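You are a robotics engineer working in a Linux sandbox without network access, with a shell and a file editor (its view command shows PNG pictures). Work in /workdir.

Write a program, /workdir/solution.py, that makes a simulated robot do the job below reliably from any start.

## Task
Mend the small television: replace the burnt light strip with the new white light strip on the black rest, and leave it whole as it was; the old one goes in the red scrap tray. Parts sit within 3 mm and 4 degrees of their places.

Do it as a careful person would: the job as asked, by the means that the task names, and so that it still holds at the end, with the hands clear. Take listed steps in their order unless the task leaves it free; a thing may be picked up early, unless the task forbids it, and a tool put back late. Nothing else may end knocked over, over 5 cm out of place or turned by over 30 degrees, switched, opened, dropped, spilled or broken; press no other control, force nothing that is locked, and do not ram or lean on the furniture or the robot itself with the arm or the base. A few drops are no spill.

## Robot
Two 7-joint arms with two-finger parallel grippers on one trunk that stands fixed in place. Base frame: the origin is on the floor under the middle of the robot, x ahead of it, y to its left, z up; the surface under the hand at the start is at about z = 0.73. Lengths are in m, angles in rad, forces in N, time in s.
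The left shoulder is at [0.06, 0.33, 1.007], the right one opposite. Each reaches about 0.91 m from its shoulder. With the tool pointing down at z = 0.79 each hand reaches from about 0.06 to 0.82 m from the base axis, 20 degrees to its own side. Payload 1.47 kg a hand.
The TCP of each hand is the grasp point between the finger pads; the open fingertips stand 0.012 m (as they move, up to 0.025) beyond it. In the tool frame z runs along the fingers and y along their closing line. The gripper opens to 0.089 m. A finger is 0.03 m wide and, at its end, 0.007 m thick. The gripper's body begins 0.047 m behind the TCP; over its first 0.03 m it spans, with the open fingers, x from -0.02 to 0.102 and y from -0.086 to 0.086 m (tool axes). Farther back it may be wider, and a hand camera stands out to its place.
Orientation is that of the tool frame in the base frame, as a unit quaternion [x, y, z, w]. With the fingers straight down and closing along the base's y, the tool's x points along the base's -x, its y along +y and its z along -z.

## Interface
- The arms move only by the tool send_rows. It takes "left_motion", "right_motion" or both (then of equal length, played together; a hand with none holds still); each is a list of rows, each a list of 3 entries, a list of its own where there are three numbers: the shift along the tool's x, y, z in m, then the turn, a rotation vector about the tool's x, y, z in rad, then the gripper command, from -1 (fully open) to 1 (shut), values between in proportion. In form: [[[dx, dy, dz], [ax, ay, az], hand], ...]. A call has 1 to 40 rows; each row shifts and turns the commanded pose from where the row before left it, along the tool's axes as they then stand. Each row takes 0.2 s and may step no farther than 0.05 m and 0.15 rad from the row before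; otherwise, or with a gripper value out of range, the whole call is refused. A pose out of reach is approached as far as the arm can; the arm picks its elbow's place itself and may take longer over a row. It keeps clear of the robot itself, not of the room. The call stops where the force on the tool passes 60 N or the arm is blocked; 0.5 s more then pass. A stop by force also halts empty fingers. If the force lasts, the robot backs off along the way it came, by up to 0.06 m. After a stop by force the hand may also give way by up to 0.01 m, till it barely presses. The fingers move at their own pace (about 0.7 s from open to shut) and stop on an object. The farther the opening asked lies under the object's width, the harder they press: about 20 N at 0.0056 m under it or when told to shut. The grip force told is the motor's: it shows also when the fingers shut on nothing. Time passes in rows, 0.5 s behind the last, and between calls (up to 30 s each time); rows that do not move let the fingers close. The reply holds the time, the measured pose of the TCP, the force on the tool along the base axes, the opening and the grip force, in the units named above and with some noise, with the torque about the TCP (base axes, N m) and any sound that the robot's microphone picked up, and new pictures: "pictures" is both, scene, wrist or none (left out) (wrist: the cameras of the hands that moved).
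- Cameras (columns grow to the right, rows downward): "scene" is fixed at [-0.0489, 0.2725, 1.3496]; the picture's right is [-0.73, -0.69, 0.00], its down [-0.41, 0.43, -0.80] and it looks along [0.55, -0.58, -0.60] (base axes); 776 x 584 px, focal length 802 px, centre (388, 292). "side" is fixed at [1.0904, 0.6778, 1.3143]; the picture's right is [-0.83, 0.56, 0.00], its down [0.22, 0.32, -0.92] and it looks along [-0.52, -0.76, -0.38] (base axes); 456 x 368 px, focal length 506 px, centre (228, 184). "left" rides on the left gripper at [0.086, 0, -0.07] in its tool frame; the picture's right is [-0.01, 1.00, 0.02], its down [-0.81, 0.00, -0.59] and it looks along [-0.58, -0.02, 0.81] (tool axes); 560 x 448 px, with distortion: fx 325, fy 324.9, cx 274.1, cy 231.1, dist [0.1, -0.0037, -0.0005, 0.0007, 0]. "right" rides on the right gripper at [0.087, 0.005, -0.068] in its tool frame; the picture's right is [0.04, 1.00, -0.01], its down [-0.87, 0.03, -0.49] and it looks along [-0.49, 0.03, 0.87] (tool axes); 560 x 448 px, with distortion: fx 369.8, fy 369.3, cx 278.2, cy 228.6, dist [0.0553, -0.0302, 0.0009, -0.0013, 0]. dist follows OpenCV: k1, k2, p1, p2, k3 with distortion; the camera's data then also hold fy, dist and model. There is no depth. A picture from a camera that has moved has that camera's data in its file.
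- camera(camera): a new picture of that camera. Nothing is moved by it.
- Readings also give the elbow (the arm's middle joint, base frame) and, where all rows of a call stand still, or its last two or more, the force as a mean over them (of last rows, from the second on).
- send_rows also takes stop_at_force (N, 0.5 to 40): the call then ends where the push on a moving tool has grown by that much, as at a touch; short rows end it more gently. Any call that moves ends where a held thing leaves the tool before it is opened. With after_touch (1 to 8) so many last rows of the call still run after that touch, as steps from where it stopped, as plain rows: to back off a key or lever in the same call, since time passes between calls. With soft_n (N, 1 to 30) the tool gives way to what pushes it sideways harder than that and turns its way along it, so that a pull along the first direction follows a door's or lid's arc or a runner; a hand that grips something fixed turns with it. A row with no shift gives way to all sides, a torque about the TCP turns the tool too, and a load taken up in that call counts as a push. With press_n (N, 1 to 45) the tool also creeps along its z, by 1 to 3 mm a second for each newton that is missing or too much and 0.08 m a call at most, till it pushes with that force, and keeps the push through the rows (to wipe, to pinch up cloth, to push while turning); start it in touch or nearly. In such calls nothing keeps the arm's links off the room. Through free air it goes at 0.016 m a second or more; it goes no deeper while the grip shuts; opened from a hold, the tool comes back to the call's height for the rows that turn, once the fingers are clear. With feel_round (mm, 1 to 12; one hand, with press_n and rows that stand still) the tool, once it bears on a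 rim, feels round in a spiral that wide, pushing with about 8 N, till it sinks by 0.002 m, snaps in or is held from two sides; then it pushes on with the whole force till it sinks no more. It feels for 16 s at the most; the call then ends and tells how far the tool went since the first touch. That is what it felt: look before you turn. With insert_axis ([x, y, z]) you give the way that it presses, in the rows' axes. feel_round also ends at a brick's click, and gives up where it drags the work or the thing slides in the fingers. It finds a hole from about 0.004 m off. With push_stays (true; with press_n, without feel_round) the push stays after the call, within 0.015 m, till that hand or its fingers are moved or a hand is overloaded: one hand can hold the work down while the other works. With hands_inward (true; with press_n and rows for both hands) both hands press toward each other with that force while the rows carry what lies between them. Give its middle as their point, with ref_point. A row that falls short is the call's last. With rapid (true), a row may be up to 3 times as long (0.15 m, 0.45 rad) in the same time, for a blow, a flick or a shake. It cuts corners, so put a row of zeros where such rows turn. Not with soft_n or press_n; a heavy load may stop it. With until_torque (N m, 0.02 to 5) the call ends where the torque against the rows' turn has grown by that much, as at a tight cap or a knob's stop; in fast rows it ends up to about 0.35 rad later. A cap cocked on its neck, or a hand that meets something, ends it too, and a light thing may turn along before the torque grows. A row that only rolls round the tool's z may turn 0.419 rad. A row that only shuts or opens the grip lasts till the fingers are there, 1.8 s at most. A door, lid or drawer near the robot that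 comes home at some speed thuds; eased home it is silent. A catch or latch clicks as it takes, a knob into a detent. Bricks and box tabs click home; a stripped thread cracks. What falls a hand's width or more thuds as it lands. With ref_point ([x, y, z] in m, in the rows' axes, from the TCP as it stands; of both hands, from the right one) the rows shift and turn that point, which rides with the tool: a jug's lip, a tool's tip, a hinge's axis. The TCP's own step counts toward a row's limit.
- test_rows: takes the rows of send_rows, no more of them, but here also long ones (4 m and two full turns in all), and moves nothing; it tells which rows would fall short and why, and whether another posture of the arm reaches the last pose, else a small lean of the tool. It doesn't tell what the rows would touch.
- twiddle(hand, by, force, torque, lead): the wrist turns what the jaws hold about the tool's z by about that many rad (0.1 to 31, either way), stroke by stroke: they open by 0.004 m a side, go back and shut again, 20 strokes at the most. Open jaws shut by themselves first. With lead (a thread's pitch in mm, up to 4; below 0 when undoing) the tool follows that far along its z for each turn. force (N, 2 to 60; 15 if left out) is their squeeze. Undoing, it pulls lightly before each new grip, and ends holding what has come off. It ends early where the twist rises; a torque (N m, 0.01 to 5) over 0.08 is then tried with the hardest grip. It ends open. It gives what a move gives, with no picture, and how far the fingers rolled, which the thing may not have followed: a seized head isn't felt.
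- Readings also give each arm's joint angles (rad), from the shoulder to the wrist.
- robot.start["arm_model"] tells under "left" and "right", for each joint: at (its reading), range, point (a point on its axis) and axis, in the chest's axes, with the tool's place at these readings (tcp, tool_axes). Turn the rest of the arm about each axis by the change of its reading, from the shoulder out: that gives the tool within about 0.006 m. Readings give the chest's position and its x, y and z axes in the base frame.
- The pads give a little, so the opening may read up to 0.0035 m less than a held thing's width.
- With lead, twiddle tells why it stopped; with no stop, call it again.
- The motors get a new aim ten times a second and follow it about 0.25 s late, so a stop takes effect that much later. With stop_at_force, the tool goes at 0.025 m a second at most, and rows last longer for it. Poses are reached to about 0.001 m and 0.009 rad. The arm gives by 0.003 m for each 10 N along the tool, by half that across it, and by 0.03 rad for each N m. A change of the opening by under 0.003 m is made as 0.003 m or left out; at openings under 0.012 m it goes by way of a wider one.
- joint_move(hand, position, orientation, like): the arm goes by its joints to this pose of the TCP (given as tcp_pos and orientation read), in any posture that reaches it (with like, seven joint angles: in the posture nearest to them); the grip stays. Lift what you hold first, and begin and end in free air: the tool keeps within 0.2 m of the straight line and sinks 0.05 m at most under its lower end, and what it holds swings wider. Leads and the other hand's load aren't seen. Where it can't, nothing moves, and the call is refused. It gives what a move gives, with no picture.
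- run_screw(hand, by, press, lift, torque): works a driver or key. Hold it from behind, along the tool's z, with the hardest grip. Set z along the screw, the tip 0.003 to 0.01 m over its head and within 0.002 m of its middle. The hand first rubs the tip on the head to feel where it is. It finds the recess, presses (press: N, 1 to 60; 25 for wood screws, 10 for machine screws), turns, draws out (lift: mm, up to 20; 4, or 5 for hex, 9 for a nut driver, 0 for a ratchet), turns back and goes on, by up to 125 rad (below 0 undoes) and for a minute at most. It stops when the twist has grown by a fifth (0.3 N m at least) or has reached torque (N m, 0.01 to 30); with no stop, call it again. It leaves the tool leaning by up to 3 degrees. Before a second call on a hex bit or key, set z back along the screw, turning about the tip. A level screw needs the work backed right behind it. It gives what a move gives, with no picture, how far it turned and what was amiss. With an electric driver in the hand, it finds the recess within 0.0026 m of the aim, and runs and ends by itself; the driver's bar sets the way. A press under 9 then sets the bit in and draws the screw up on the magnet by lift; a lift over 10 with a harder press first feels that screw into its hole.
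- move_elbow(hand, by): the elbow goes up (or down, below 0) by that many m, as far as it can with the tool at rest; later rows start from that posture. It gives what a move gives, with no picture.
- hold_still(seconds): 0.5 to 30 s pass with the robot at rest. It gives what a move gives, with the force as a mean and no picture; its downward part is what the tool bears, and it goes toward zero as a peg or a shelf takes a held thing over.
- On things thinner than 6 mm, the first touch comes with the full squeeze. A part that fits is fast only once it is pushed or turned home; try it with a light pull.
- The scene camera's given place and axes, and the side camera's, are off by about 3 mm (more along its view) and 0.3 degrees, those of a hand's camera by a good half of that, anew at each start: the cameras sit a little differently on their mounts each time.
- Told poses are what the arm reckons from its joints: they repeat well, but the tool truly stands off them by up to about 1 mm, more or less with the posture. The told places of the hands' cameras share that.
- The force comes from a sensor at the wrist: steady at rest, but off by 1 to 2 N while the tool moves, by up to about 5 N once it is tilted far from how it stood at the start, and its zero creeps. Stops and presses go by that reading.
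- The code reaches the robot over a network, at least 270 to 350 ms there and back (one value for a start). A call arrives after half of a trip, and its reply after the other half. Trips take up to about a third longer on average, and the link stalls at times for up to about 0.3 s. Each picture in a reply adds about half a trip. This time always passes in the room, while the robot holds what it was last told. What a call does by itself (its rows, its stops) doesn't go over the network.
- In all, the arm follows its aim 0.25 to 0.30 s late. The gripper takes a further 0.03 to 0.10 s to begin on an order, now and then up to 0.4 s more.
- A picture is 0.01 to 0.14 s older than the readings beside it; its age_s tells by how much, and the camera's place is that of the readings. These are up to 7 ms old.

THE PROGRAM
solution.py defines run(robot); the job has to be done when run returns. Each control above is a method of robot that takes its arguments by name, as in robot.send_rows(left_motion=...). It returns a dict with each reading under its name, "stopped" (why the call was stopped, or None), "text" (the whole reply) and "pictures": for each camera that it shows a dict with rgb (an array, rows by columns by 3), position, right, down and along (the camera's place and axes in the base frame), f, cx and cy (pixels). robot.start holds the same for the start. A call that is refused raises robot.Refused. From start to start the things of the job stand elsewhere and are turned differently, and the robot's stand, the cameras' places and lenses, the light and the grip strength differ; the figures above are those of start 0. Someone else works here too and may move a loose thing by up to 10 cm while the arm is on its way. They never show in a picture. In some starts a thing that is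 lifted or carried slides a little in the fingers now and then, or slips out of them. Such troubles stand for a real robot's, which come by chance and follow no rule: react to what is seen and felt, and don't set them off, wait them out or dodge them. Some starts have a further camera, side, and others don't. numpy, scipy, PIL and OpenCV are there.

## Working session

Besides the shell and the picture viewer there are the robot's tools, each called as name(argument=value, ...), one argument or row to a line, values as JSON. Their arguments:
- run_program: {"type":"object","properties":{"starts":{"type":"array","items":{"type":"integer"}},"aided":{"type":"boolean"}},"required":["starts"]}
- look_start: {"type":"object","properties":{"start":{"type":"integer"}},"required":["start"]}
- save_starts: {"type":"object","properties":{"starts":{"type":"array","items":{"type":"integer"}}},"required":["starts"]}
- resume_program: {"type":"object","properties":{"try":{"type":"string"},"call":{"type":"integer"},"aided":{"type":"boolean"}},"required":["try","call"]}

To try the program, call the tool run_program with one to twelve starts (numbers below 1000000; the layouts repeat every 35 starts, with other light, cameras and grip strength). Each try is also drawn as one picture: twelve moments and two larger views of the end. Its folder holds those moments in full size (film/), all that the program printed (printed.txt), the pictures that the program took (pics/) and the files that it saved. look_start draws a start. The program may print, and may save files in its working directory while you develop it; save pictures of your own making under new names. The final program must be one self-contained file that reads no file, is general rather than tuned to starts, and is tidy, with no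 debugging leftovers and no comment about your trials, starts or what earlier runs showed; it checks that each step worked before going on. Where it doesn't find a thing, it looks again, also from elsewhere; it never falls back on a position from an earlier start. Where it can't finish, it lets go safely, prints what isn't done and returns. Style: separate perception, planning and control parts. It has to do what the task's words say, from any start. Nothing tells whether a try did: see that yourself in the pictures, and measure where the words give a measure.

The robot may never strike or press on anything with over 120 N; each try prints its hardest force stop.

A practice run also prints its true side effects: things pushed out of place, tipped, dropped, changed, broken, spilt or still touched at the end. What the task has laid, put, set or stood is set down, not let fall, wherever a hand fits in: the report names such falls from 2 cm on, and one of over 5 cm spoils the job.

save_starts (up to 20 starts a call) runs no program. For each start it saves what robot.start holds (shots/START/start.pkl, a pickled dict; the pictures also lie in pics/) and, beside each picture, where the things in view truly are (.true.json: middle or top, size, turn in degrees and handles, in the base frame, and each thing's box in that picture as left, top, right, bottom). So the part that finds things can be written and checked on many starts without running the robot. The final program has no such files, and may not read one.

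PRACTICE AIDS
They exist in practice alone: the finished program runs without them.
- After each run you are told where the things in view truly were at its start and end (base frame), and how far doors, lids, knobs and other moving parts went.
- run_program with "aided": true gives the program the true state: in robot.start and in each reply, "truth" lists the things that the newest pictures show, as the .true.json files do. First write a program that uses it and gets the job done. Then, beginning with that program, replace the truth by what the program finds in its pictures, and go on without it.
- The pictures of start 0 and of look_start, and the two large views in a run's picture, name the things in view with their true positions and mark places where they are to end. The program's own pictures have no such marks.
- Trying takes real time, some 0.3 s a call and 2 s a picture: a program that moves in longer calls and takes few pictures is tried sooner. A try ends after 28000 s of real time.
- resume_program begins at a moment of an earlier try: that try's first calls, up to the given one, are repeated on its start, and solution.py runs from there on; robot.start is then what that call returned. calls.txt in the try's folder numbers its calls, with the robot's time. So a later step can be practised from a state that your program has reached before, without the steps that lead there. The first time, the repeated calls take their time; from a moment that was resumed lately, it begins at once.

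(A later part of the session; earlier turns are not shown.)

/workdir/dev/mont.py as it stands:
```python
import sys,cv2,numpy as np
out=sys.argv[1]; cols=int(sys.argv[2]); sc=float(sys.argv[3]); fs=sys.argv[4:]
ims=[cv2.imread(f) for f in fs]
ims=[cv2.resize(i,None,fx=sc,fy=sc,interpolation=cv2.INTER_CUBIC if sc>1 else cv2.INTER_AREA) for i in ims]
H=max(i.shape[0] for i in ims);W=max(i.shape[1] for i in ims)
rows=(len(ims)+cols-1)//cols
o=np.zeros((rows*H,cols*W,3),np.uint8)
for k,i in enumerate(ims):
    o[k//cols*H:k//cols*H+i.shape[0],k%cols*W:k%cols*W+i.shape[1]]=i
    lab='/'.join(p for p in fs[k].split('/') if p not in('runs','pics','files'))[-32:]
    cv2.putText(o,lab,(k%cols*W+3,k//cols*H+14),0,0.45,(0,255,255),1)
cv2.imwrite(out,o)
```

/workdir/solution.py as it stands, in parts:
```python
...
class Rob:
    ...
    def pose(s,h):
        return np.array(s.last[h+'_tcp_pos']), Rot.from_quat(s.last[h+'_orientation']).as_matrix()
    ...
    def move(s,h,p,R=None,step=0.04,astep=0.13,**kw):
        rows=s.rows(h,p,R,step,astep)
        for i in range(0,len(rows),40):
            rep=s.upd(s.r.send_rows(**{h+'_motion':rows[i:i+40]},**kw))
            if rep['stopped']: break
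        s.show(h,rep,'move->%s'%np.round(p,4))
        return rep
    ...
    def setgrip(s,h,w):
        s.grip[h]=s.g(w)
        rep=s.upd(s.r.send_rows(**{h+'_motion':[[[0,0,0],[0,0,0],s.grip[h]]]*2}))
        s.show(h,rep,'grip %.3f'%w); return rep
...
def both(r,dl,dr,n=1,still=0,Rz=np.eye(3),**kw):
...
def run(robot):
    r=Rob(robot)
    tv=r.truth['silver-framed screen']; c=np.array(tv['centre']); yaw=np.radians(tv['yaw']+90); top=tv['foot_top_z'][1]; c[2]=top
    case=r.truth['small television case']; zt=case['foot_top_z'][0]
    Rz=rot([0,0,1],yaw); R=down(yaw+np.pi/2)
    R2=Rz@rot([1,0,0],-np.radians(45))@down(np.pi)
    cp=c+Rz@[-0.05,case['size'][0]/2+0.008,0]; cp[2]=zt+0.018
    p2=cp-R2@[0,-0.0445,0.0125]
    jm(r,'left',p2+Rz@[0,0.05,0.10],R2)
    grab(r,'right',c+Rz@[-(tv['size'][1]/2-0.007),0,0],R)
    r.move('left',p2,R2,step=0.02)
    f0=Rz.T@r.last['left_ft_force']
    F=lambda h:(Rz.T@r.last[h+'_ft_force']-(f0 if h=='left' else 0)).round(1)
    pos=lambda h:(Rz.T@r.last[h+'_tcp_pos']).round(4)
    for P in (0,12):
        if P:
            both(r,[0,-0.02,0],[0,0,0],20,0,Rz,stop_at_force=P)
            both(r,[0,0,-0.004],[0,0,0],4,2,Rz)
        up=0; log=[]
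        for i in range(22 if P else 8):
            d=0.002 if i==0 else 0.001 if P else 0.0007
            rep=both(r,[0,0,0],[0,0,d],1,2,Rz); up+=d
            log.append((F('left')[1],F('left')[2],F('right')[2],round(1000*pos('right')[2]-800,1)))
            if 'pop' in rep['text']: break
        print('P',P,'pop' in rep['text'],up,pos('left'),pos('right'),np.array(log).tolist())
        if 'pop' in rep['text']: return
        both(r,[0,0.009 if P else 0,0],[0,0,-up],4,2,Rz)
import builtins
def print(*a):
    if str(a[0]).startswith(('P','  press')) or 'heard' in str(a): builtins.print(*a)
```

run_program(
  starts=[35,70,105,0],
  aided=true,
)

```text
start 35: the program ran to its end; ended at 74 s after 42 calls; force stops 0; side effects: bl pan is still touched; bl screen is still touched; picture: runs/019_start35/film.png
truly, at the start (base frame, m): small television case middle [0.565, -0.144, 0.748], turned -106.0 degrees; white light strip middle [0.427, -0.045, 0.747], turned -119.0 degrees; silver-framed screen middle [0.565, -0.144, 0.776], turned -106.0 degrees; scrap top [0.356, -0.425, 0.733], turned -92.0 degrees; black rest middle [0.427, -0.045, 0.736], turned -119.0 degrees; red scrap tray middle [0.356, -0.425, 0.74], turned -92.0 degrees
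truly, at the end (base frame, m): small television case middle [0.563, -0.145, 0.748], turned -106.0 degrees; white light strip middle [0.427, -0.045, 0.747], turned -119.0 degrees; silver-framed screen middle [0.563, -0.145, 0.776], turned -106.0 degrees; scrap top [0.356, -0.425, 0.733], turned -92.0 degrees; black rest middle [0.427, -0.045, 0.736], turned -119.0 degrees; red scrap tray middle [0.356, -0.425, 0.74], turned -92.0 degrees; backlight leaflet middle [0.813, -0.287, 0.855], turned -84.0 degrees; red valve middle [0.803, 0.309, 0.77], turned -123.0 degrees
P 0 False 0.006900000000000001 [0.533  0.1309 0.7873] [0.5064 0.0161 0.8123] [[-0.1, -0.4, -5.4, 7.4], [0.0, -0.2, -6.4, 8.3], [-0.3, -0.2, -6.5, 8.4], [0.1, -0.1, -7.6, 9.8], [-0.1, -0.1, -7.3, 10.0], [0.0, -0.3, -7.6, 10.8], [-0.0, -0.3, -7.4, 11.4], [-0.0, -0.3, -6.9, 12.3]]
P 12 False 0.023000000000000013 [0.5341 0.1152 0.7852] [0.5058 0.0092 0.822 ] [[8.6, 3.8, -3.9, 7.7], [8.3, 3.7, -4.2, 7.7], [8.0, 3.7, -6.4, 7.6], [7.3, 3.5, -6.6, 7.8], [6.9, 3.2, -8.8, 8.1], [6.9, 3.2, -8.7, 8.6], [7.0, 3.1, -9.4, 9.5], [6.5, 2.7, -10.0, 10.5], [6.2, 2.9, -9.8, 10.5], [6.6, 2.9, -9.7, 11.3], [6.5, 2.7, -10.6, 12.5], [6.4, 3.0, -10.9, 13.0], [6.1, 3.3, -11.6, 14.0], [6.0, 3.4, -11.5, 14.9], [6.1, 3.5, -11.6, 15.4], [6.2, 3.6, -12.1, 16.4], [6.0, 3.5, -11.8, 17.2], [6.0, 3.7, -11.8, 17.7], [5.8, 3.4, -11.7, 19.1], [5.7, 3.3, -11.8, 19.9], [5.6, 3.7, -11.9, 20.9], [5.5, 3.7, -12.4, 22.0]]

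start 70: the program ran to its end; ended at 73 s after 42 calls; force stops 0; side effects: bl pan is still touched; bl screen is still touched; picture: runs/019_start70/film.png
truly, at the start (base frame, m): small television case middle [0.565, -0.144, 0.748], turned -106.0 degrees; white light strip middle [0.427, -0.045, 0.747], turned -119.0 degrees; silver-framed screen middle [0.565, -0.144, 0.776], turned -106.0 degrees; scrap top [0.356, -0.425, 0.733], turned -92.0 degrees; red scrap tray middle [0.356, -0.425, 0.74], turned -92.0 degrees; black rest middle [0.427, -0.045, 0.736], turned -119.0 degrees; backlight leaflet middle [0.813, -0.287, 0.855], turned -84.0 degrees
truly, at the end (base frame, m): small television case middle [0.563, -0.146, 0.748], turned -106.0 degrees; white light strip middle [0.427, -0.045, 0.747], turned -119.0 degrees; silver-framed screen middle [0.563, -0.146, 0.776], turned -106.0 degrees; scrap top [0.356, -0.425, 0.733], turned -92.0 degrees; black rest middle [0.427, -0.045, 0.736], turned -119.0 degrees; red scrap tray middle [0.356, -0.425, 0.74], turned -92.0 degrees; backlight leaflet middle [0.813, -0.287, 0.855], turned -84.0 degrees
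P 0 False 0.006900000000000001 [0.5328 0.1306 0.7871] [0.5069 0.0171 0.8117] [[0.1, -0.2, -6.1, 7.4], [0.1, 0.1, -5.3, 7.4], [0.3, 0.0, -7.5, 8.5], [0.2, 0.0, -8.0, 9.0], [0.1, -0.1, -7.8, 9.1], [0.0, -0.1, -8.5, 9.8], [0.2, 0.0, -8.1, 10.3], [0.4, 0.1, -8.6, 11.7]]
P 12 False 0.023000000000000013 [0.5345 0.1154 0.7848] [0.5064 0.0109 0.8211] [[9.4, 3.7, -2.6, 7.7], [9.0, 3.5, -3.5, 7.7], [8.1, 3.5, -6.3, 7.6], [7.8, 3.4, -7.9, 7.7], [7.4, 3.0, -9.9, 7.6], [7.0, 3.0, -10.4, 7.9], [6.9, 2.8, -10.9, 8.4], [6.8, 2.7, -11.2, 9.0], [6.9, 2.6, -10.9, 9.5], [6.4, 2.8, -10.2, 10.9], [6.3, 2.9, -11.6, 11.5], [6.2, 3.1, -12.1, 12.8], [6.3, 3.0, -11.8, 13.5], [6.2, 3.1, -12.3, 14.0], [6.5, 3.2, -12.6, 14.9], [6.2, 3.3, -11.9, 15.8], [6.2, 3.2, -12.5, 16.6], [5.9, 3.4, -12.7, 17.8], [6.2, 3.4, -12.8, 18.6], [6.2, 3.4, -12.9, 19.2], [6.4, 3.3, -13.0, 19.9], [6.3, 3.3, -13.2, 21.1]]

start 105: the program ran to its end; ended at 21 s after 10 calls; force stops 0; side effects: bl screen is still touched; picture: runs/019_start105/film.png
truly, at the start (base frame, m): small television case middle [0.565, -0.144, 0.748], turned -106.0 degrees; white light strip middle [0.427, -0.045, 0.747], turned -119.0 degrees; silver-framed screen middle [0.565, -0.144, 0.776], turned -106.0 degrees; scrap top [0.356, -0.425, 0.733], turned -92.0 degrees; red scrap tray middle [0.356, -0.425, 0.74], turned -92.0 degrees; black rest middle [0.427, -0.045, 0.736], turned -119.0 degrees
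truly, at the end (base frame, m): small television case middle [0.565, -0.144, 0.748], turned -106.0 degrees; white light strip middle [0.427, -0.045, 0.747], turned -119.0 degrees; silver-framed screen middle [0.565, -0.144, 0.777], turned -106.0 degrees; scrap top [0.356, -0.425, 0.733], turned -92.0 degrees; black rest middle [0.427, -0.045, 0.736], turned -119.0 degrees; red scrap tray middle [0.356, -0.425, 0.74], turned -92.0 degrees; backlight leaflet middle [0.813, -0.287, 0.855], turned -84.0 degrees; red valve middle [0.803, 0.309, 0.77], turned -123.0 degrees
P 0 True 0.0027 [0.5333 0.1314 0.7869] [0.5075 0.0176 0.8098] [[0.3, -0.1, -4.5, 7.7], [0.2, 0.0, -1.4, 9.8]]

start 0: the program ran to its end; ended at 46 s after 23 calls; force stops 0; side effects: bl pan is still touched; bl screen is still touched; picture: runs/019_start0/film.png
truly, at the start (base frame, m): small television case middle [0.565, -0.144, 0.748], turned -106.0 degrees; white light strip middle [0.427, -0.045, 0.747], turned -119.0 degrees; silver-framed screen middle [0.565, -0.144, 0.776], turned -106.0 degrees; scrap top [0.356, -0.425, 0.733], turned -92.0 degrees; red scrap tray middle [0.356, -0.425, 0.74], turned -92.0 degrees; black rest middle [0.427, -0.045, 0.736], turned -119.0 degrees; backlight leaflet middle [0.813, -0.287, 0.855], turned -84.0 degrees
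truly, at the end (base frame, m): small television case middle [0.564, -0.149, 0.748], turned -107.0 degrees; white light strip middle [0.427, -0.045, 0.747], turned -119.0 degrees; silver-framed screen middle [0.564, -0.147, 0.779], turned -107.0 degrees; scrap top [0.356, -0.425, 0.733], turned -92.0 degrees; black rest middle [0.427, -0.045, 0.736], turned -119.0 degrees; red scrap tray middle [0.356, -0.425, 0.74], turned -92.0 degrees; backlight leaflet middle [0.813, -0.287, 0.855], turned -84.0 degrees
P 0 False 0.006900000000000001 [0.5327 0.1315 0.787 ] [0.5072 0.017  0.8105] [[-0.2, -0.2, -4.9, 7.6], [-0.2, -0.4, -5.5, 7.6], [-0.1, -0.3, -8.0, 7.7], [-0.1, -0.2, -7.9, 8.1], [-0.1, -0.4, -9.4, 8.8], [-0.2, -0.3, -9.5, 9.7], [-0.2, -0.3, -9.6, 10.5], [-0.3, -0.3, -9.9, 10.5]]
P 12 True 0.005 [0.5341 0.1167 0.784 ] [0.5072 0.015  0.8112] [[7.7, 3.3, -4.0, 7.4], [7.2, 3.1, -5.1, 7.4], [6.4, 2.8, -6.9, 7.5], [6.0, 2.9, -1.8, 11.2]]
```

```bash
cd /workdir && cut -c1-190 runs/003_start0/printed.txt | tail -12;  cut -c1-190 runs/004_start0/printed.txt | sed -n '8,62p' | awk 'NR%2==0' | sed 's/move->\[[^]]*\]//' ; python - <<'E'
import sys; sys.path.insert(0,'dev'); import shots,json,glob
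for s in shots.ALL:
    for f in glob.glob(f'shots/{s}/pics/*scene.true.json'):
        for t in json.load(open(f))['things']:
            if 'leaflet' in t['name']: b=t['box']; print(s,b,end='; ') if b[1]>0 and b[0]>0 else 0
E
```

```text
move->[ 0.7395 -0.1741  0.8784] right t 21.9 p [0.7397, -0.1731, 0.8786] F [0.0, -0.4, 1.3] T [0.05, 0.08, 0.03] w 0.0889 0.2 stop None ["right joints allow a turn about the tool's z of: [0.
move->[ 0.7526 -0.2984  0.8784] right t 24.2 p [0.7531, -0.2985, 0.8786] F [0.0, -0.6, 1.3] T [0.05, 0.08, 0.04] w 0.0889 0.1 stop None ["right joints allow a turn about the tool's z of: [0.
move->[ 0.7656 -0.4227  0.8784] right t 26.6 p [0.7651, -0.4234, 0.8784] F [-0.4, -1.0, 1.5] T [0.12, 0.06, 0.06] w 0.0889 0.1 stop None ["right joints allow a turn about the tool's z of: [0
move->[ 0.55 -0.3   1.  ] right t 29.6 p [0.5502, -0.2995, 0.9994] F [0.2, 0.2, -0.2] T [0.0, 0.02, 0.0] w 0.0889 0.0 stop None ["right joints allow a turn about the tool's z of: [0.524, -6.
move->[ 0.5458 -0.1385  0.898 ] right t 31.4 p [0.5466, -0.1395, 0.8976] F [-0.3, -0.5, -0.1] T [0.06, -0.05, -0.01] w 0.0889 0.1 stop None ["right joints allow a turn about the tool's z of:
move->[ 0.4468 -0.1933  0.818 ] right t 33.8 p [0.454, -0.1885, 0.8257] F [-0.4, 0.4, 1.0] T [-0.01, 0.03, 0.0] w 0.0889 0.1 stop None ["right hand out of reach, approached as far as the arm
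move->[ 0.4193 -0.2895  0.848 ] right t 36.8 p [0.4187, -0.2894, 0.8478] F [-0.1, -0.7, 1.0] T [0.05, 0.04, 0.02] w 0.0889 0.1 stop None ["right joints allow a turn about the tool's z of: [1
move->[ 0.4701 -0.2936  0.798 ] right t 38.4 p [0.471, -0.2936, 0.7978] F [-0.5, -0.3, 1.1] T [-0.02, -0.02, -0.02] w 0.0889 0.0 stop None ["right joints allow a turn about the tool's z of: 
move->[ 0.4193 -0.2895  0.948 ] right t 42.0 p [0.4188, -0.2893, 0.9483] F [-0.1, 0.4, 0.3] T [-0.05, -0.01, 0.0] w 0.0889 0.0 stop None ["right joints allow a turn about the tool's z of: [0
move->[ 0.4532 -0.0595  0.847 ] right t 44.2 p [0.4397, -0.1456, 0.8842] F [0.0, -0.1, 0.4] T [0.01, -0.01, 0.0] w 0.0889 0.2 stop None ['right hand out of reach, approached as far as the ar
move->[ 0.4  -0.4   1.05] right t 47.3 p [0.4002, -0.4006, 1.0501] F [-0.3, 0.1, 0.4] T [-0.01, -0.05, -0.01] w 0.0889 0.0 stop None ["right joints allow a turn about the tool's z of: [1.396
taken
 right t 18.6 p [0.5197, -0.42, 0.7599] F [0.0, 0.1, 0.0] T [-0.02, -0.01, 0.01] w 0.0601 0.0 stop None []
HOLD right t 23.0 p [0.52, -0.4202, 0.751] F [-0.1, 0.2, 0.5] T [0.0, 0.0, 0.0] w 0.0601 0.1 stop None []
grip 0.045 right t 26.1 p [0.5199, -0.42, 0.7619] F [0.0, -0.1, 0.2] T [0.02, -0.01, 0.0] w 0.0449 0.0 stop None []
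 right t 29.9 p [0.5203, -0.4199, 0.7537] F [-0.3, -0.3, 0.5] T [0.04, -0.03, 0.0] w 0.0449 0.0 stop stopped in row 9 (right hand): the force on the tool changed by 
 right t 32.5 p [0.5198, -0.4205, 0.7621] F [0.2, 0.1, -0.2] T [-0.01, 0.02, 0.0] w 0.0449 0.0 stop None []
 right t 35.6 p [0.5201, -0.4192, 0.7594] F [-0.1, 0.3, -0.2] T [-0.04, -0.03, 0.0] w 0.0348 0.1 stop None []
HOLD right t 39.4 p [0.5202, -0.4204, 0.7545] F [0.0, 0.3, 0.5] T [-0.02, 0.0, 0.0] w 0.0348 0.0 stop None []
grip 0.025 right t 42.6 p [0.5194, -0.4196, 0.7619] F [0.0, 0.0, 0.2] T [-0.01, -0.01, 0.0] w 0.0249 0.0 stop None []
 right t 46.1 p [0.5207, -0.4198, 0.7553] F [-0.2, 0.2, 1.3] T [-0.02, -0.03, 0.0] w 0.0249 0.1 stop stopped in row 7 (right hand): the force on the tool changed by 
 right t 48.5 p [0.5192, -0.4202, 0.7618] F [0.0, -0.6, 0.3] T [0.07, -0.01, -0.01] w 0.0249 0.1 stop None []
 right t 51.5 p [0.5197, -0.4199, 0.7601] F [-0.1, -0.2, 0.1] T [0.02, -0.02, 0.0] w 0.0147 0.1 stop None []
HOLD right t 55.0 p [0.5203, -0.4201, 0.755] F [0.1, 0.1, 0.6] T [0.0, -0.05, 0.0] w 0.0147 0.3 stop None []
grip 0.000 right t 58.2 p [0.52, -0.4201, 0.7616] F [0.0, 0.3, 0.2] T [-0.05, 0.0, 0.0] w 0.0 16.4 stop None []
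 right t 61.8 p [0.5195, -0.4198, 0.7544] F [-1.2, 0.3, 2.1] T [-0.02, -0.05, -0.01] w 0.0 16.7 stop stopped in row 8 (right hand): the force on the tool changed by 
 right t 64.3 p [0.5208, -0.42, 0.7609] F [-0.1, -0.2, 0.0] T [0.02, -0.02, 0.0] w 0.0 16.4 stop None []
 right t 68.8 p [0.4918, -0.1242, 0.8502] F [-0.2, 0.2, -0.1] T [-0.04, -0.04, 0.0] w 0.0 16.4 stop None []
 right t 72.1 p [0.4926, -0.122, 0.8204] F [0.5, 0.3, 0.3] T [-0.03, 0.04, -0.01] w 0.0348 0.0 stop None []
HOLD right t 78.2 p [0.4924, -0.1227, 0.8067] F [-0.3, 0.0, 0.7] T [0.0, -0.03, 0.01] w 0.0348 0.0 stop None []
grip 0.000 right t 80.8 p [0.4921, -0.1228, 0.8088] F [-0.7, 0.4, 0.0] T [-0.28, 0.08, -0.21] w 0.0136 20.0 stop None []
up right t 85.1 p [0.4921, -0.1228, 0.8093] F [-1.7, -1.4, -2.1] T [0.58, -0.11, -0.06] w 0.0136 20.5 stop None []
up right t 88.2 p [0.492, -0.1232, 0.8106] F [-1.2, -1.2, -3.3] T [0.0, 0.18, -0.03] w 0.0136 20.0 stop None []
up right t 91.2 p [0.4925, -0.123, 0.812] F [-0.4, -1.1, -10.0] T [0.11, 0.25, -0.06] w 0.0136 19.8 stop None []
up right t 94.2 p [0.4925, -0.1233, 0.8141] F [-0.3, -1.0, -10.2] T [0.06, 0.29, 0.02] w 0.0136 19.6 stop None []
up right t 97.2 p [0.4928, -0.1234, 0.8173] F [0.3, -1.7, -10.7] T [0.1, 0.26, -0.12] w 0.0136 19.9 stop None []
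up right t 100.2 p [0.492, -0.1235, 0.822] F [-0.3, -1.6, -10.7] T [0.08, 0.35, 0.02] w 0.0141 20.0 stop None []
up right t 103.2 p [0.4928, -0.1235, 0.8258] F [1.6, -0.2, -11.6] T [0.11, 0.29, 0.05] w 0.0141 20.0 stop None []
 right t 108.2 p [0.4917, -0.123, 0.8591] F [-2.0, -0.1, -6.2] T [-0.03, -0.04, -0.02] w 0.0143 19.9 stop None []
0 [32, 9, 355, 297]; 4 [16, 60, 298, 373]; 5 [97, 130, 344, 383]; 6 [75, 491, 564, 584]; 7 [125, 218, 318, 584]; 13 [36, 35, 306, 323]; 22 [96, 120, 345, 369]; 28 [84, 100, 329, 396]; 31 [88, 500, 565, 584]; 70 [81, 258, 336, 574]; 
```

```bash
cd /workdir && ls runs/003_start0/pics; python dev/mont.py pics/m.png 3 1.0 $(ls runs/003_start0/pics/*right.png | sed -n '2,7p')
```

```text
000_left.json
000_left.png
000_right.json
000_right.png
000_scene.json
000_scene.png
000_side.json
000_side.png
004_right.json
004_right.png
006_right.json
006_right.png
009_right.json
009_right.png
011_right.json
011_right.png
014_right.json
014_right.png
016_right.json
016_right.png
019_right.json
019_right.png
021_right.json
021_right.png
023_right.json
023_right.png
027_right.json
027_right.png
030_right.json
030_right.png
033_right.json
033_right.png
037_right.json
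037_right.png
040_scene.json
040_scene.png
```

View /workdir/pics/m.png

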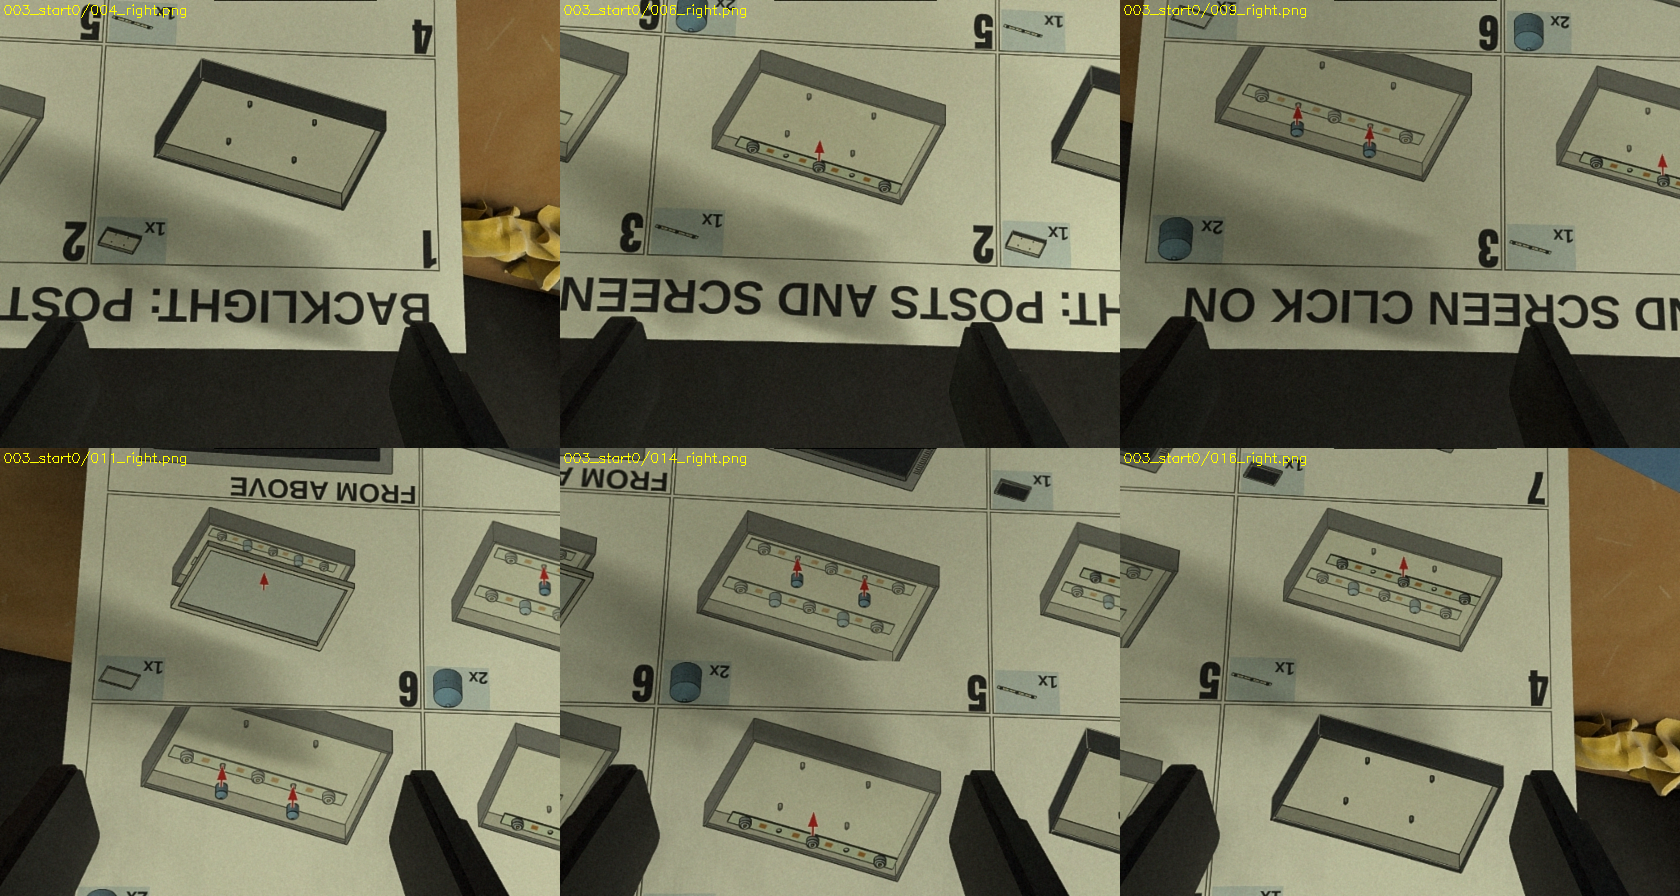

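```bash
cd /workdir && python - <<'E'
s=open('runs/019_start0/solution.py').read()
i=s.index("    F=lambda"); j=s.index("import builtins")
open('dev/pop_head.py','w').write(s[:i]+'''    F=lambda h:(Rz.T@r.last.get(h+'_mean force',r.last[h+'_ft_force'])-(f0 if h=='left' else 0)).round(1).tolist()
    pos=lambda h:(1000*Rz.T@r.last[h+'_tcp_pos']).round(1).tolist()
    def go(tag,dl,dr,n=1,**kw):
        rep=both(r,dl,dr,n,0 if kw else 4,Rz,**kw)
        print('P',tag,'L',F('left'),'R',F('right'),(Rz.T@r.last['right_ft_torque']).round(2).tolist(),pos('right'),r.last['right_gripper_width'],rep.get('heard',''))
        if 'pop' in rep['text']: raise StopIteration
    try: experiment(**locals())
    except StopIteration: pass
'''+s[j:])
E
cat dev/pop_head.py > solution.py; cat >> solution.py <<'E'
O=[0,0,0]
def experiment(go,**k):
    go('up',O,[0,0,0.002])
    for i in range(8): go('peel',O,[0,0,0,0,0.012,0])
    go('back',O,[0,0,0,0,-0.096,0],3)
    for i in range(5): go('anti',O,[0,0,0,0,-0.015,0])
    go('back',O,[0,0,0,0,0.075,0],3)
    for i in range(6): go('roll',O,[0,0,0,0.012,0,0])
    go('back',O,[0,0,0,-0.072,0,0],3)
E
```

```text
(no output)
```

run_program(
  starts=[35,70],
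  aided=true,
)

```text
start 35: the program ran to its end; ended at 63 s after 31 calls; force stops 0; side effects: bl screen is still touched; picture: runs/020_start35/film.png
truly, at the start (base frame, m): small television case middle [0.565, -0.144, 0.748], turned -106.0 degrees; white light strip middle [0.427, -0.045, 0.747], turned -119.0 degrees; silver-framed screen middle [0.565, -0.144, 0.776], turned -106.0 degrees; scrap top [0.356, -0.425, 0.733], turned -92.0 degrees; black rest middle [0.427, -0.045, 0.736], turned -119.0 degrees; red scrap tray middle [0.356, -0.425, 0.74], turned -92.0 degrees
truly, at the end (base frame, m): small television case middle [0.566, -0.143, 0.748], turned -106.0 degrees; white light strip middle [0.427, -0.045, 0.747], turned -119.0 degrees; silver-framed screen middle [0.566, -0.143, 0.776], turned -106.0 degrees; scrap top [0.356, -0.425, 0.733], turned -92.0 degrees; black rest middle [0.427, -0.045, 0.736], turned -119.0 degrees; red scrap tray middle [0.356, -0.425, 0.74], turned -92.0 degrees; backlight leaflet middle [0.813, -0.287, 0.855], turned -84.0 degrees; red valve middle [0.803, 0.309, 0.77], turned -123.0 degrees
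P up L [0.1, -0.1, -0.2] R [0.3, 0.0, -4.7] [0.45, 0.15, -0.02] [506.4, 16.3, 807.8] 0.0136 
P peel L [0.1, -0.1, -0.2] R [0.6, 0.2, -4.6] [-0.1, -0.09, 0.04] [506.9, 16.4, 808.5] 0.0136 
P peel L [0.1, -0.1, -0.2] R [-0.4, 0.0, -2.9] [0.2, -0.22, 0.03] [507.0, 16.4, 808.4] 0.0136 
P peel L [0.1, -0.0, -0.1] R [1.5, -0.2, -4.3] [0.12, -0.29, -0.03] [507.2, 16.6, 808.6] 0.0136 
P peel L [0.2, -0.0, -0.1] R [-0.1, -0.9, -3.5] [0.19, -0.23, -0.2] [507.2, 16.6, 808.6] 0.0136 
P peel L [0.2, -0.0, -0.1] R [1.2, -0.5, -3.8] [0.08, -0.31, -0.11] [507.2, 16.9, 808.7] 0.0136 
P peel L [0.2, -0.1, -0.2] R [0.4, -1.0, -3.4] [-0.01, -0.27, -0.33] [507.2, 16.9, 808.6] 0.014 
P peel L [0.2, -0.1, -0.2] R [1.5, -0.3, -3.9] [0.05, -0.24, 0.1] [506.9, 16.5, 808.9] 0.014 
P peel L [0.2, -0.1, -0.1] R [0.1, -0.6, -2.8] [-0.09, -0.35, -0.03] [507.2, 16.5, 809.0] 0.014 
P back L [0.2, -0.0, -0.1] R [-1.7, -0.4, -5.1] [0.13, 0.28, 0.03] [506.5, 16.7, 808.5] 0.0136 
P anti L [0.1, -0.0, -0.1] R [-0.5, 0.1, -3.7] [-0.26, 0.31, -0.29] [506.3, 16.7, 808.6] 0.0136 
P anti L [0.1, 0.0, -0.1] R [-2.0, 1.4, -2.7] [0.07, 0.32, 0.04] [506.1, 16.4, 808.8] 0.0136 
P anti L [0.1, -0.0, -0.1] R [-3.2, -0.0, -2.2] [-0.08, 0.28, -0.02] [506.3, 16.3, 808.8] 0.0136 
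P anti L [0.1, -0.0, -0.2] R [-0.6, 0.3, -3.1] [0.05, 0.25, -0.06] [505.9, 16.4, 808.9] 0.0136 
P anti L [0.1, -0.1, -0.1] R [-2.6, -0.9, -2.1] [0.02, 0.38, -0.1] [506.0, 16.4, 808.9] 0.014 
P back L [0.2, -0.2, -0.1] R [-0.0, -0.5, -3.5] [-0.02, -0.01, -0.12] [507.2, 16.3, 809.1] 0.0136 
P roll L [0.2, -0.2, -0.1] R [0.3, 0.6, -3.3] [-0.1, -0.07, 0.11] [507.1, 16.2, 809.1] 0.0136 
P roll L [0.2, -0.2, -0.1] R [-1.2, -0.9, -2.8] [-0.59, 0.04, 0.02] [507.2, 16.2, 809.1] 0.0136 
P roll L [0.2, -0.2, -0.1] R [1.0, -2.2, -3.3] [-0.63, 0.03, 0.03] [507.2, 16.2, 809.1] 0.0136 
P roll L [0.2, -0.2, -0.0] R [1.7, -2.1, -3.2] [-0.67, -0.03, 0.0] [507.0, 16.4, 809.1] 0.0136 
P roll L [0.2, -0.2, -0.0] R [1.0, -2.2, -3.0] [-0.7, 0.05, -0.06] [507.1, 16.2, 809.1] 0.0136 
P roll L [0.2, -0.2, -0.0] R [-0.6, -1.8, -2.8] [-0.68, 0.09, -0.05] [507.1, 16.3, 809.1] 0.0136 
P back L [0.2, -0.2, -0.0] R [-0.7, -1.0, -4.0] [0.65, 0.05, -0.05] [507.2, 16.9, 809.2] 0.0136

start 70: the program ran to its end; ended at 62 s after 31 calls; force stops 0; side effects: bl screen is still touched; picture: runs/020_start70/film.png
truly, at the start (base frame, m): small television case middle [0.565, -0.144, 0.748], turned -106.0 degrees; white light strip middle [0.427, -0.045, 0.747], turned -119.0 degrees; silver-framed screen middle [0.565, -0.144, 0.776], turned -106.0 degrees; scrap top [0.356, -0.425, 0.733], turned -92.0 degrees; red scrap tray middle [0.356, -0.425, 0.74], turned -92.0 degrees; black rest middle [0.427, -0.045, 0.736], turned -119.0 degrees; backlight leaflet middle [0.813, -0.287, 0.855], turned -84.0 degrees
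truly, at the end (base frame, m): small television case middle [0.565, -0.143, 0.748], turned -106.0 degrees; white light strip middle [0.427, -0.045, 0.747], turned -119.0 degrees; silver-framed screen middle [0.565, -0.143, 0.776], turned -106.0 degrees; scrap top [0.356, -0.425, 0.733], turned -92.0 degrees; black rest middle [0.427, -0.045, 0.736], turned -119.0 degrees; red scrap tray middle [0.356, -0.425, 0.74], turned -92.0 degrees; backlight leaflet middle [0.813, -0.287, 0.855], turned -84.0 degrees
P up L [0.1, 0.2, -0.1] R [0.6, 0.8, -4.9] [0.42, -0.04, -0.03] [506.6, 17.1, 807.4] 0.0136 
P peel L [-0.0, 0.2, -0.0] R [0.2, 0.3, -5.5] [-0.16, -0.15, -0.12] [506.7, 17.1, 807.6] 0.0136 
P peel L [0.0, 0.2, -0.1] R [0.3, 0.2, -5.3] [-0.19, -0.26, -0.08] [507.1, 17.0, 807.8] 0.0136 
P peel L [0.0, 0.2, -0.1] R [1.5, -0.5, -5.3] [0.39, -0.25, -0.18] [507.1, 17.0, 807.5] 0.0136 
P peel L [0.1, 0.2, -0.1] R [0.6, -0.5, -4.9] [0.21, -0.26, -0.14] [507.1, 17.1, 807.8] 0.0136 
P peel L [0.1, 0.1, -0.0] R [1.8, -0.5, -5.2] [-0.09, -0.39, -0.28] [507.1, 17.1, 808.0] 0.0139 
P peel L [0.1, 0.1, -0.0] R [1.1, -1.0, -4.8] [0.02, -0.41, -0.14] [507.0, 17.4, 808.3] 0.0139 
P peel L [0.1, 0.1, -0.0] R [-0.6, -0.6, -4.0] [-0.06, -0.22, -0.32] [507.0, 17.6, 807.8] 0.0139 
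P peel L [0.1, 0.1, -0.0] R [0.8, -0.5, -4.5] [0.03, -0.41, -0.17] [507.2, 17.7, 808.0] 0.0139 
P back L [0.1, 0.1, -0.0] R [-2.9, 0.5, -2.1] [-0.54, 0.13, -0.41] [505.2, 17.5, 808.4] 0.0136 
P anti L [0.2, 0.1, -0.0] R [-3.8, 0.4, -2.4] [0.04, 0.27, -0.07] [505.2, 17.4, 808.5] 0.0136 
P anti L [0.2, 0.2, -0.1] R [-4.3, -1.4, -1.6] [-0.09, 0.27, -0.05] [505.4, 17.4, 808.6] 0.0136 
P anti L [0.1, 0.2, -0.1] R [-2.7, 0.8, -2.4] [-0.04, 0.25, -0.23] [505.0, 17.5, 808.6] 0.0136 
P anti L [0.2, 0.2, -0.1] R [-4.6, -1.1, -1.3] [-0.15, 0.36, -0.07] [505.2, 17.5, 808.7] 0.0136 
P anti L [0.2, 0.2, -0.1] R [-2.7, 0.2, -2.1] [-0.17, 0.19, -0.13] [505.2, 17.4, 808.8] 0.0139 
P back L [0.2, 0.2, -0.1] R [-0.8, 0.5, -3.3] [-0.16, -0.19, -0.12] [506.9, 17.4, 808.9] 0.0136 
P roll L [0.3, 0.1, -0.1] R [0.5, 0.9, -2.8] [-0.17, -0.01, -0.01] [506.9, 17.4, 808.9] 0.0136 
P roll L [0.2, 0.1, -0.2] R [-1.3, -1.6, 0.6] [-0.51, 0.07, 0.01] [507.0, 17.3, 808.9] 0.0136 
P roll L [0.2, 0.1, -0.1] R [-1.6, -2.6, 0.7] [-0.62, -0.01, -0.05] [507.0, 17.1, 808.9] 0.0136 
P roll L [0.2, 0.1, -0.1] R [-0.9, -2.0, -1.8] [-0.52, 0.03, 0.01] [507.0, 16.9, 808.9] 0.0136 
P roll L [0.2, 0.0, -0.2] R [-0.7, -2.8, -2.1] [-0.63, 0.04, -0.02] [507.2, 16.6, 809.0] 0.0136 
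P roll L [0.2, 0.0, -0.1] R [0.4, -3.0, -2.8] [-0.55, -0.03, 0.05] [507.2, 16.5, 809.0] 0.0136 
P back L [0.2, 0.0, -0.1] R [-0.9, 1.2, -1.7] [0.55, -0.12, -0.18] [507.0, 18.4, 809.2] 0.0136
```

```bash
cd /workdir && cat dev/pop_head.py > solution.py; cat >> solution.py <<'E'
O=[0,0,0]
def experiment(go,**k):
    go('touch',[0,-0.02,0],O,20,stop_at_force=10)
    for i in range(4): go('push',[0,-0.003,-0.0015],[0,0,0.0003],2)
    for i in range(10): go('up',[0,-0.0005,-0.0008],[0,0,0.002],2)
E
```

```text
(no output)
```

run_program(
  starts=[35,70],
  aided=true,
)

```text
start 35: the program ran to its end; ended at 52 s after 23 calls; force stops 0; side effects: the hand isn't clear of bl pan; picture: runs/021_start35/film.png
truly, at the start (base frame, m): small television case middle [0.565, -0.144, 0.748], turned -106.0 degrees; white light strip middle [0.427, -0.045, 0.747], turned -119.0 degrees; silver-framed screen middle [0.565, -0.144, 0.776], turned -106.0 degrees; scrap top [0.356, -0.425, 0.733], turned -92.0 degrees; black rest middle [0.427, -0.045, 0.736], turned -119.0 degrees; red scrap tray middle [0.356, -0.425, 0.74], turned -92.0 degrees
truly, at the end (base frame, m): small television case middle [0.558, -0.173, 0.748], turned -106.0 degrees; white light strip middle [0.427, -0.045, 0.747], turned -119.0 degrees; silver-framed screen middle [0.558, -0.173, 0.776], turned -106.0 degrees; scrap top [0.356, -0.425, 0.733], turned -92.0 degrees; black rest middle [0.427, -0.045, 0.736], turned -119.0 degrees; red scrap tray middle [0.356, -0.425, 0.74], turned -92.0 degrees; backlight leaflet middle [0.813, -0.287, 0.855], turned -84.0 degrees
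P touch L [0.1, -0.0, 0.0] R [-0.3, 0.1, -0.3] [0.51, 0.0, -0.09] [507.7, 14.4, 807.4] 0.0136 
P push L [-2.9, 11.6, 4.1] R [0.9, -7.1, 1.1] [0.15, -0.05, 0.02] [508.1, 13.5, 807.4] 0.0136 
P push L [-3.3, 13.8, 6.2] R [1.1, -8.5, 1.6] [0.11, -0.09, -0.01] [508.5, 12.8, 807.7] 0.0136 
P push L [-3.5, 16.0, 6.8] R [1.3, -10.8, 0.4] [-0.17, -0.17, -0.17] [509.2, 11.3, 807.5] 0.0136 
P push L [-2.8, 17.9, 7.1] R [1.2, -11.8, 0.7] [-0.17, 0.04, -0.14] [509.3, 10.8, 807.5] 0.0136 
P up L [-2.7, 17.1, 6.2] R [2.8, -12.4, -2.6] [0.02, -0.02, -0.22] [508.9, 8.8, 807.3] 0.0136 
P up L [-2.3, 17.3, 5.9] R [2.9, -13.8, -4.8] [-0.0, -0.17, -0.25] [508.4, 8.2, 808.0] 0.0136 
P up L [-3.2, 17.3, 6.5] R [3.3, -13.7, -6.4] [-0.17, -0.1, -0.27] [508.8, 7.9, 808.9] 0.0136 
P up L [0.2, 0.2, 0.5] R [-0.1, 0.1, 0.1] [-0.01, 0.04, 0.0] [507.3, 16.7, 816.3] 0.0 
P up L [0.2, -0.0, 0.2] R [-0.2, -0.2, -0.2] [0.03, -0.02, 0.0] [507.0, 16.3, 818.3] 0.0 
P up L [0.1, 0.0, 0.2] R [-0.2, 0.0, -0.1] [0.02, -0.02, -0.01] [507.0, 16.6, 820.2] 0.0 
P up L [0.1, -0.1, 0.4] R [0.3, 0.0, -0.4] [0.03, 0.06, 0.0] [506.9, 16.6, 822.1] 0.0 
P up L [0.1, -0.1, 0.4] R [-0.1, 0.2, -0.2] [-0.05, 0.01, 0.0] [507.0, 17.1, 824.3] 0.0 
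P up L [0.4, 0.1, 2.0] R [0.2, 0.3, -0.5] [-0.01, 0.01, 0.0] [507.0, 16.9, 826.4] 0.0 
P up L [0.5, 0.9, 3.0] R [0.1, 0.0, -0.3] [-0.01, -0.01, 0.01] [506.9, 16.9, 828.5] 0.0

start 70: the program ran to its end; ended at 44 s after 19 calls; force stops 0; side effects: bl pan is still touched; bl screen is still touched; picture: runs/021_start70/film.png
truly, at the start (base frame, m): small television case middle [0.565, -0.144, 0.748], turned -106.0 degrees; white light strip middle [0.427, -0.045, 0.747], turned -119.0 degrees; silver-framed screen middle [0.565, -0.144, 0.776], turned -106.0 degrees; scrap top [0.356, -0.425, 0.733], turned -92.0 degrees; red scrap tray middle [0.356, -0.425, 0.74], turned -92.0 degrees; black rest middle [0.427, -0.045, 0.736], turned -119.0 degrees; backlight leaflet middle [0.813, -0.287, 0.855], turned -84.0 degrees
truly, at the end (base frame, m): small television case middle [0.56, -0.166, 0.748], turned -106.0 degrees; white light strip middle [0.427, -0.045, 0.747], turned -119.0 degrees; silver-framed screen middle [0.564, -0.147, 0.784], turned -106.0 degrees; scrap top [0.356, -0.425, 0.733], turned -92.0 degrees; black rest middle [0.427, -0.045, 0.736], turned -119.0 degrees; red scrap tray middle [0.356, -0.425, 0.74], turned -92.0 degrees; backlight leaflet middle [0.813, -0.287, 0.855], turned -84.0 degrees
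P touch L [-0.2, 0.0, -0.4] R [-0.6, 0.2, 0.1] [0.36, 0.0, 0.0] [508.0, 15.6, 807.4] 0.0136 
P push L [-4.1, 11.3, 3.9] R [0.8, -5.1, 0.8] [-0.23, -0.01, -0.04] [508.4, 14.8, 807.3] 0.0136 
P push L [-3.8, 12.5, 5.3] R [2.1, -6.6, 0.4] [-0.08, 0.11, -0.15] [508.8, 12.7, 807.4] 0.0136 
P push L [-3.8, 15.5, 5.9] R [2.1, -7.8, 0.4] [-0.6, -0.04, -0.27] [509.0, 12.0, 807.3] 0.0136 
P push L [-3.6, 17.4, 6.3] R [1.9, -9.5, 0.7] [-0.14, -0.14, -0.1] [509.0, 11.1, 807.2] 0.0136 
P up L [-3.1, 16.9, 5.4] R [2.8, -10.7, -1.9] [-0.14, -0.09, -0.28] [508.9, 9.9, 807.3] 0.0136 
P up L [-3.0, 15.8, 5.0] R [2.6, -12.2, -4.5] [-0.06, -0.11, -0.23] [508.4, 7.7, 807.4] 0.0136 
P up L [-2.3, 15.3, 5.8] R [3.2, -12.6, -7.5] [-0.14, -0.16, -0.33] [508.2, 7.6, 807.7] 0.0136 
P up L [-4.6, 16.6, 8.0] R [4.1, -12.0, -9.3] [-0.3, -0.17, -0.35] [508.1, 7.4, 808.7] 0.0136 
P up L [-3.8, 15.9, 8.0] R [4.3, -12.1, -11.3] [-0.48, -0.16, -0.41] [507.7, 7.1, 809.8] 0.0136 
P up L [-2.9, 7.4, 4.4] R [2.1, -2.2, -4.5] [-0.32, 0.17, -0.12] [507.1, 14.7, 817.7] 0.0136 pop
```

```bash
cd /workdir && cat dev/pop_head.py > solution.py; cat >> solution.py <<'E'
O=[0,0,0]
def experiment(go,r,c,Rz,R2,p2,R,tv,**k):
    r.move('left',p2+Rz@[0,0.05,0.06],R2); r.setgrip('left',0)
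    q=c+Rz@[-0.076,0.07,0.008]-R2@[0,-0.007,0.025]
    r.move('left',q,R2,step=0.02)
    go('touch',[0,0,-0.02],O,20,stop_at_force=10)
    go('press',[0,0,-0.012],O,4)
    for i in range(9):
        go('up',O,[0,0,0.002],2)
        if r.last['right_gripper_width']<0.005: break
    r.setgrip('right',0.035); r.move('right',r.pose('right')[0]+[0,0,0.04],R); r.setgrip('right',0)
    r.move('left',q+[0,0,0.01],R2)
    r.move('left',p2+Rz@[0,0.05,0.06],R2); r.setgrip('left',0.089); r.move('left',p2+Rz@[0.05,0,0],R2)
    q=c+Rz@[0,-0.1315-0.02,0.025-0.015]
    r.move('right',q+[0,0,0.04],R); r.move('right',q,R)
    go('near',[0,-0.008,0],[0,0.005,0],4)
    for i in range(8): go('squeeze',[0,-0.003,0],[0,0.003,0],2)
E
```

```text
(no output)
```

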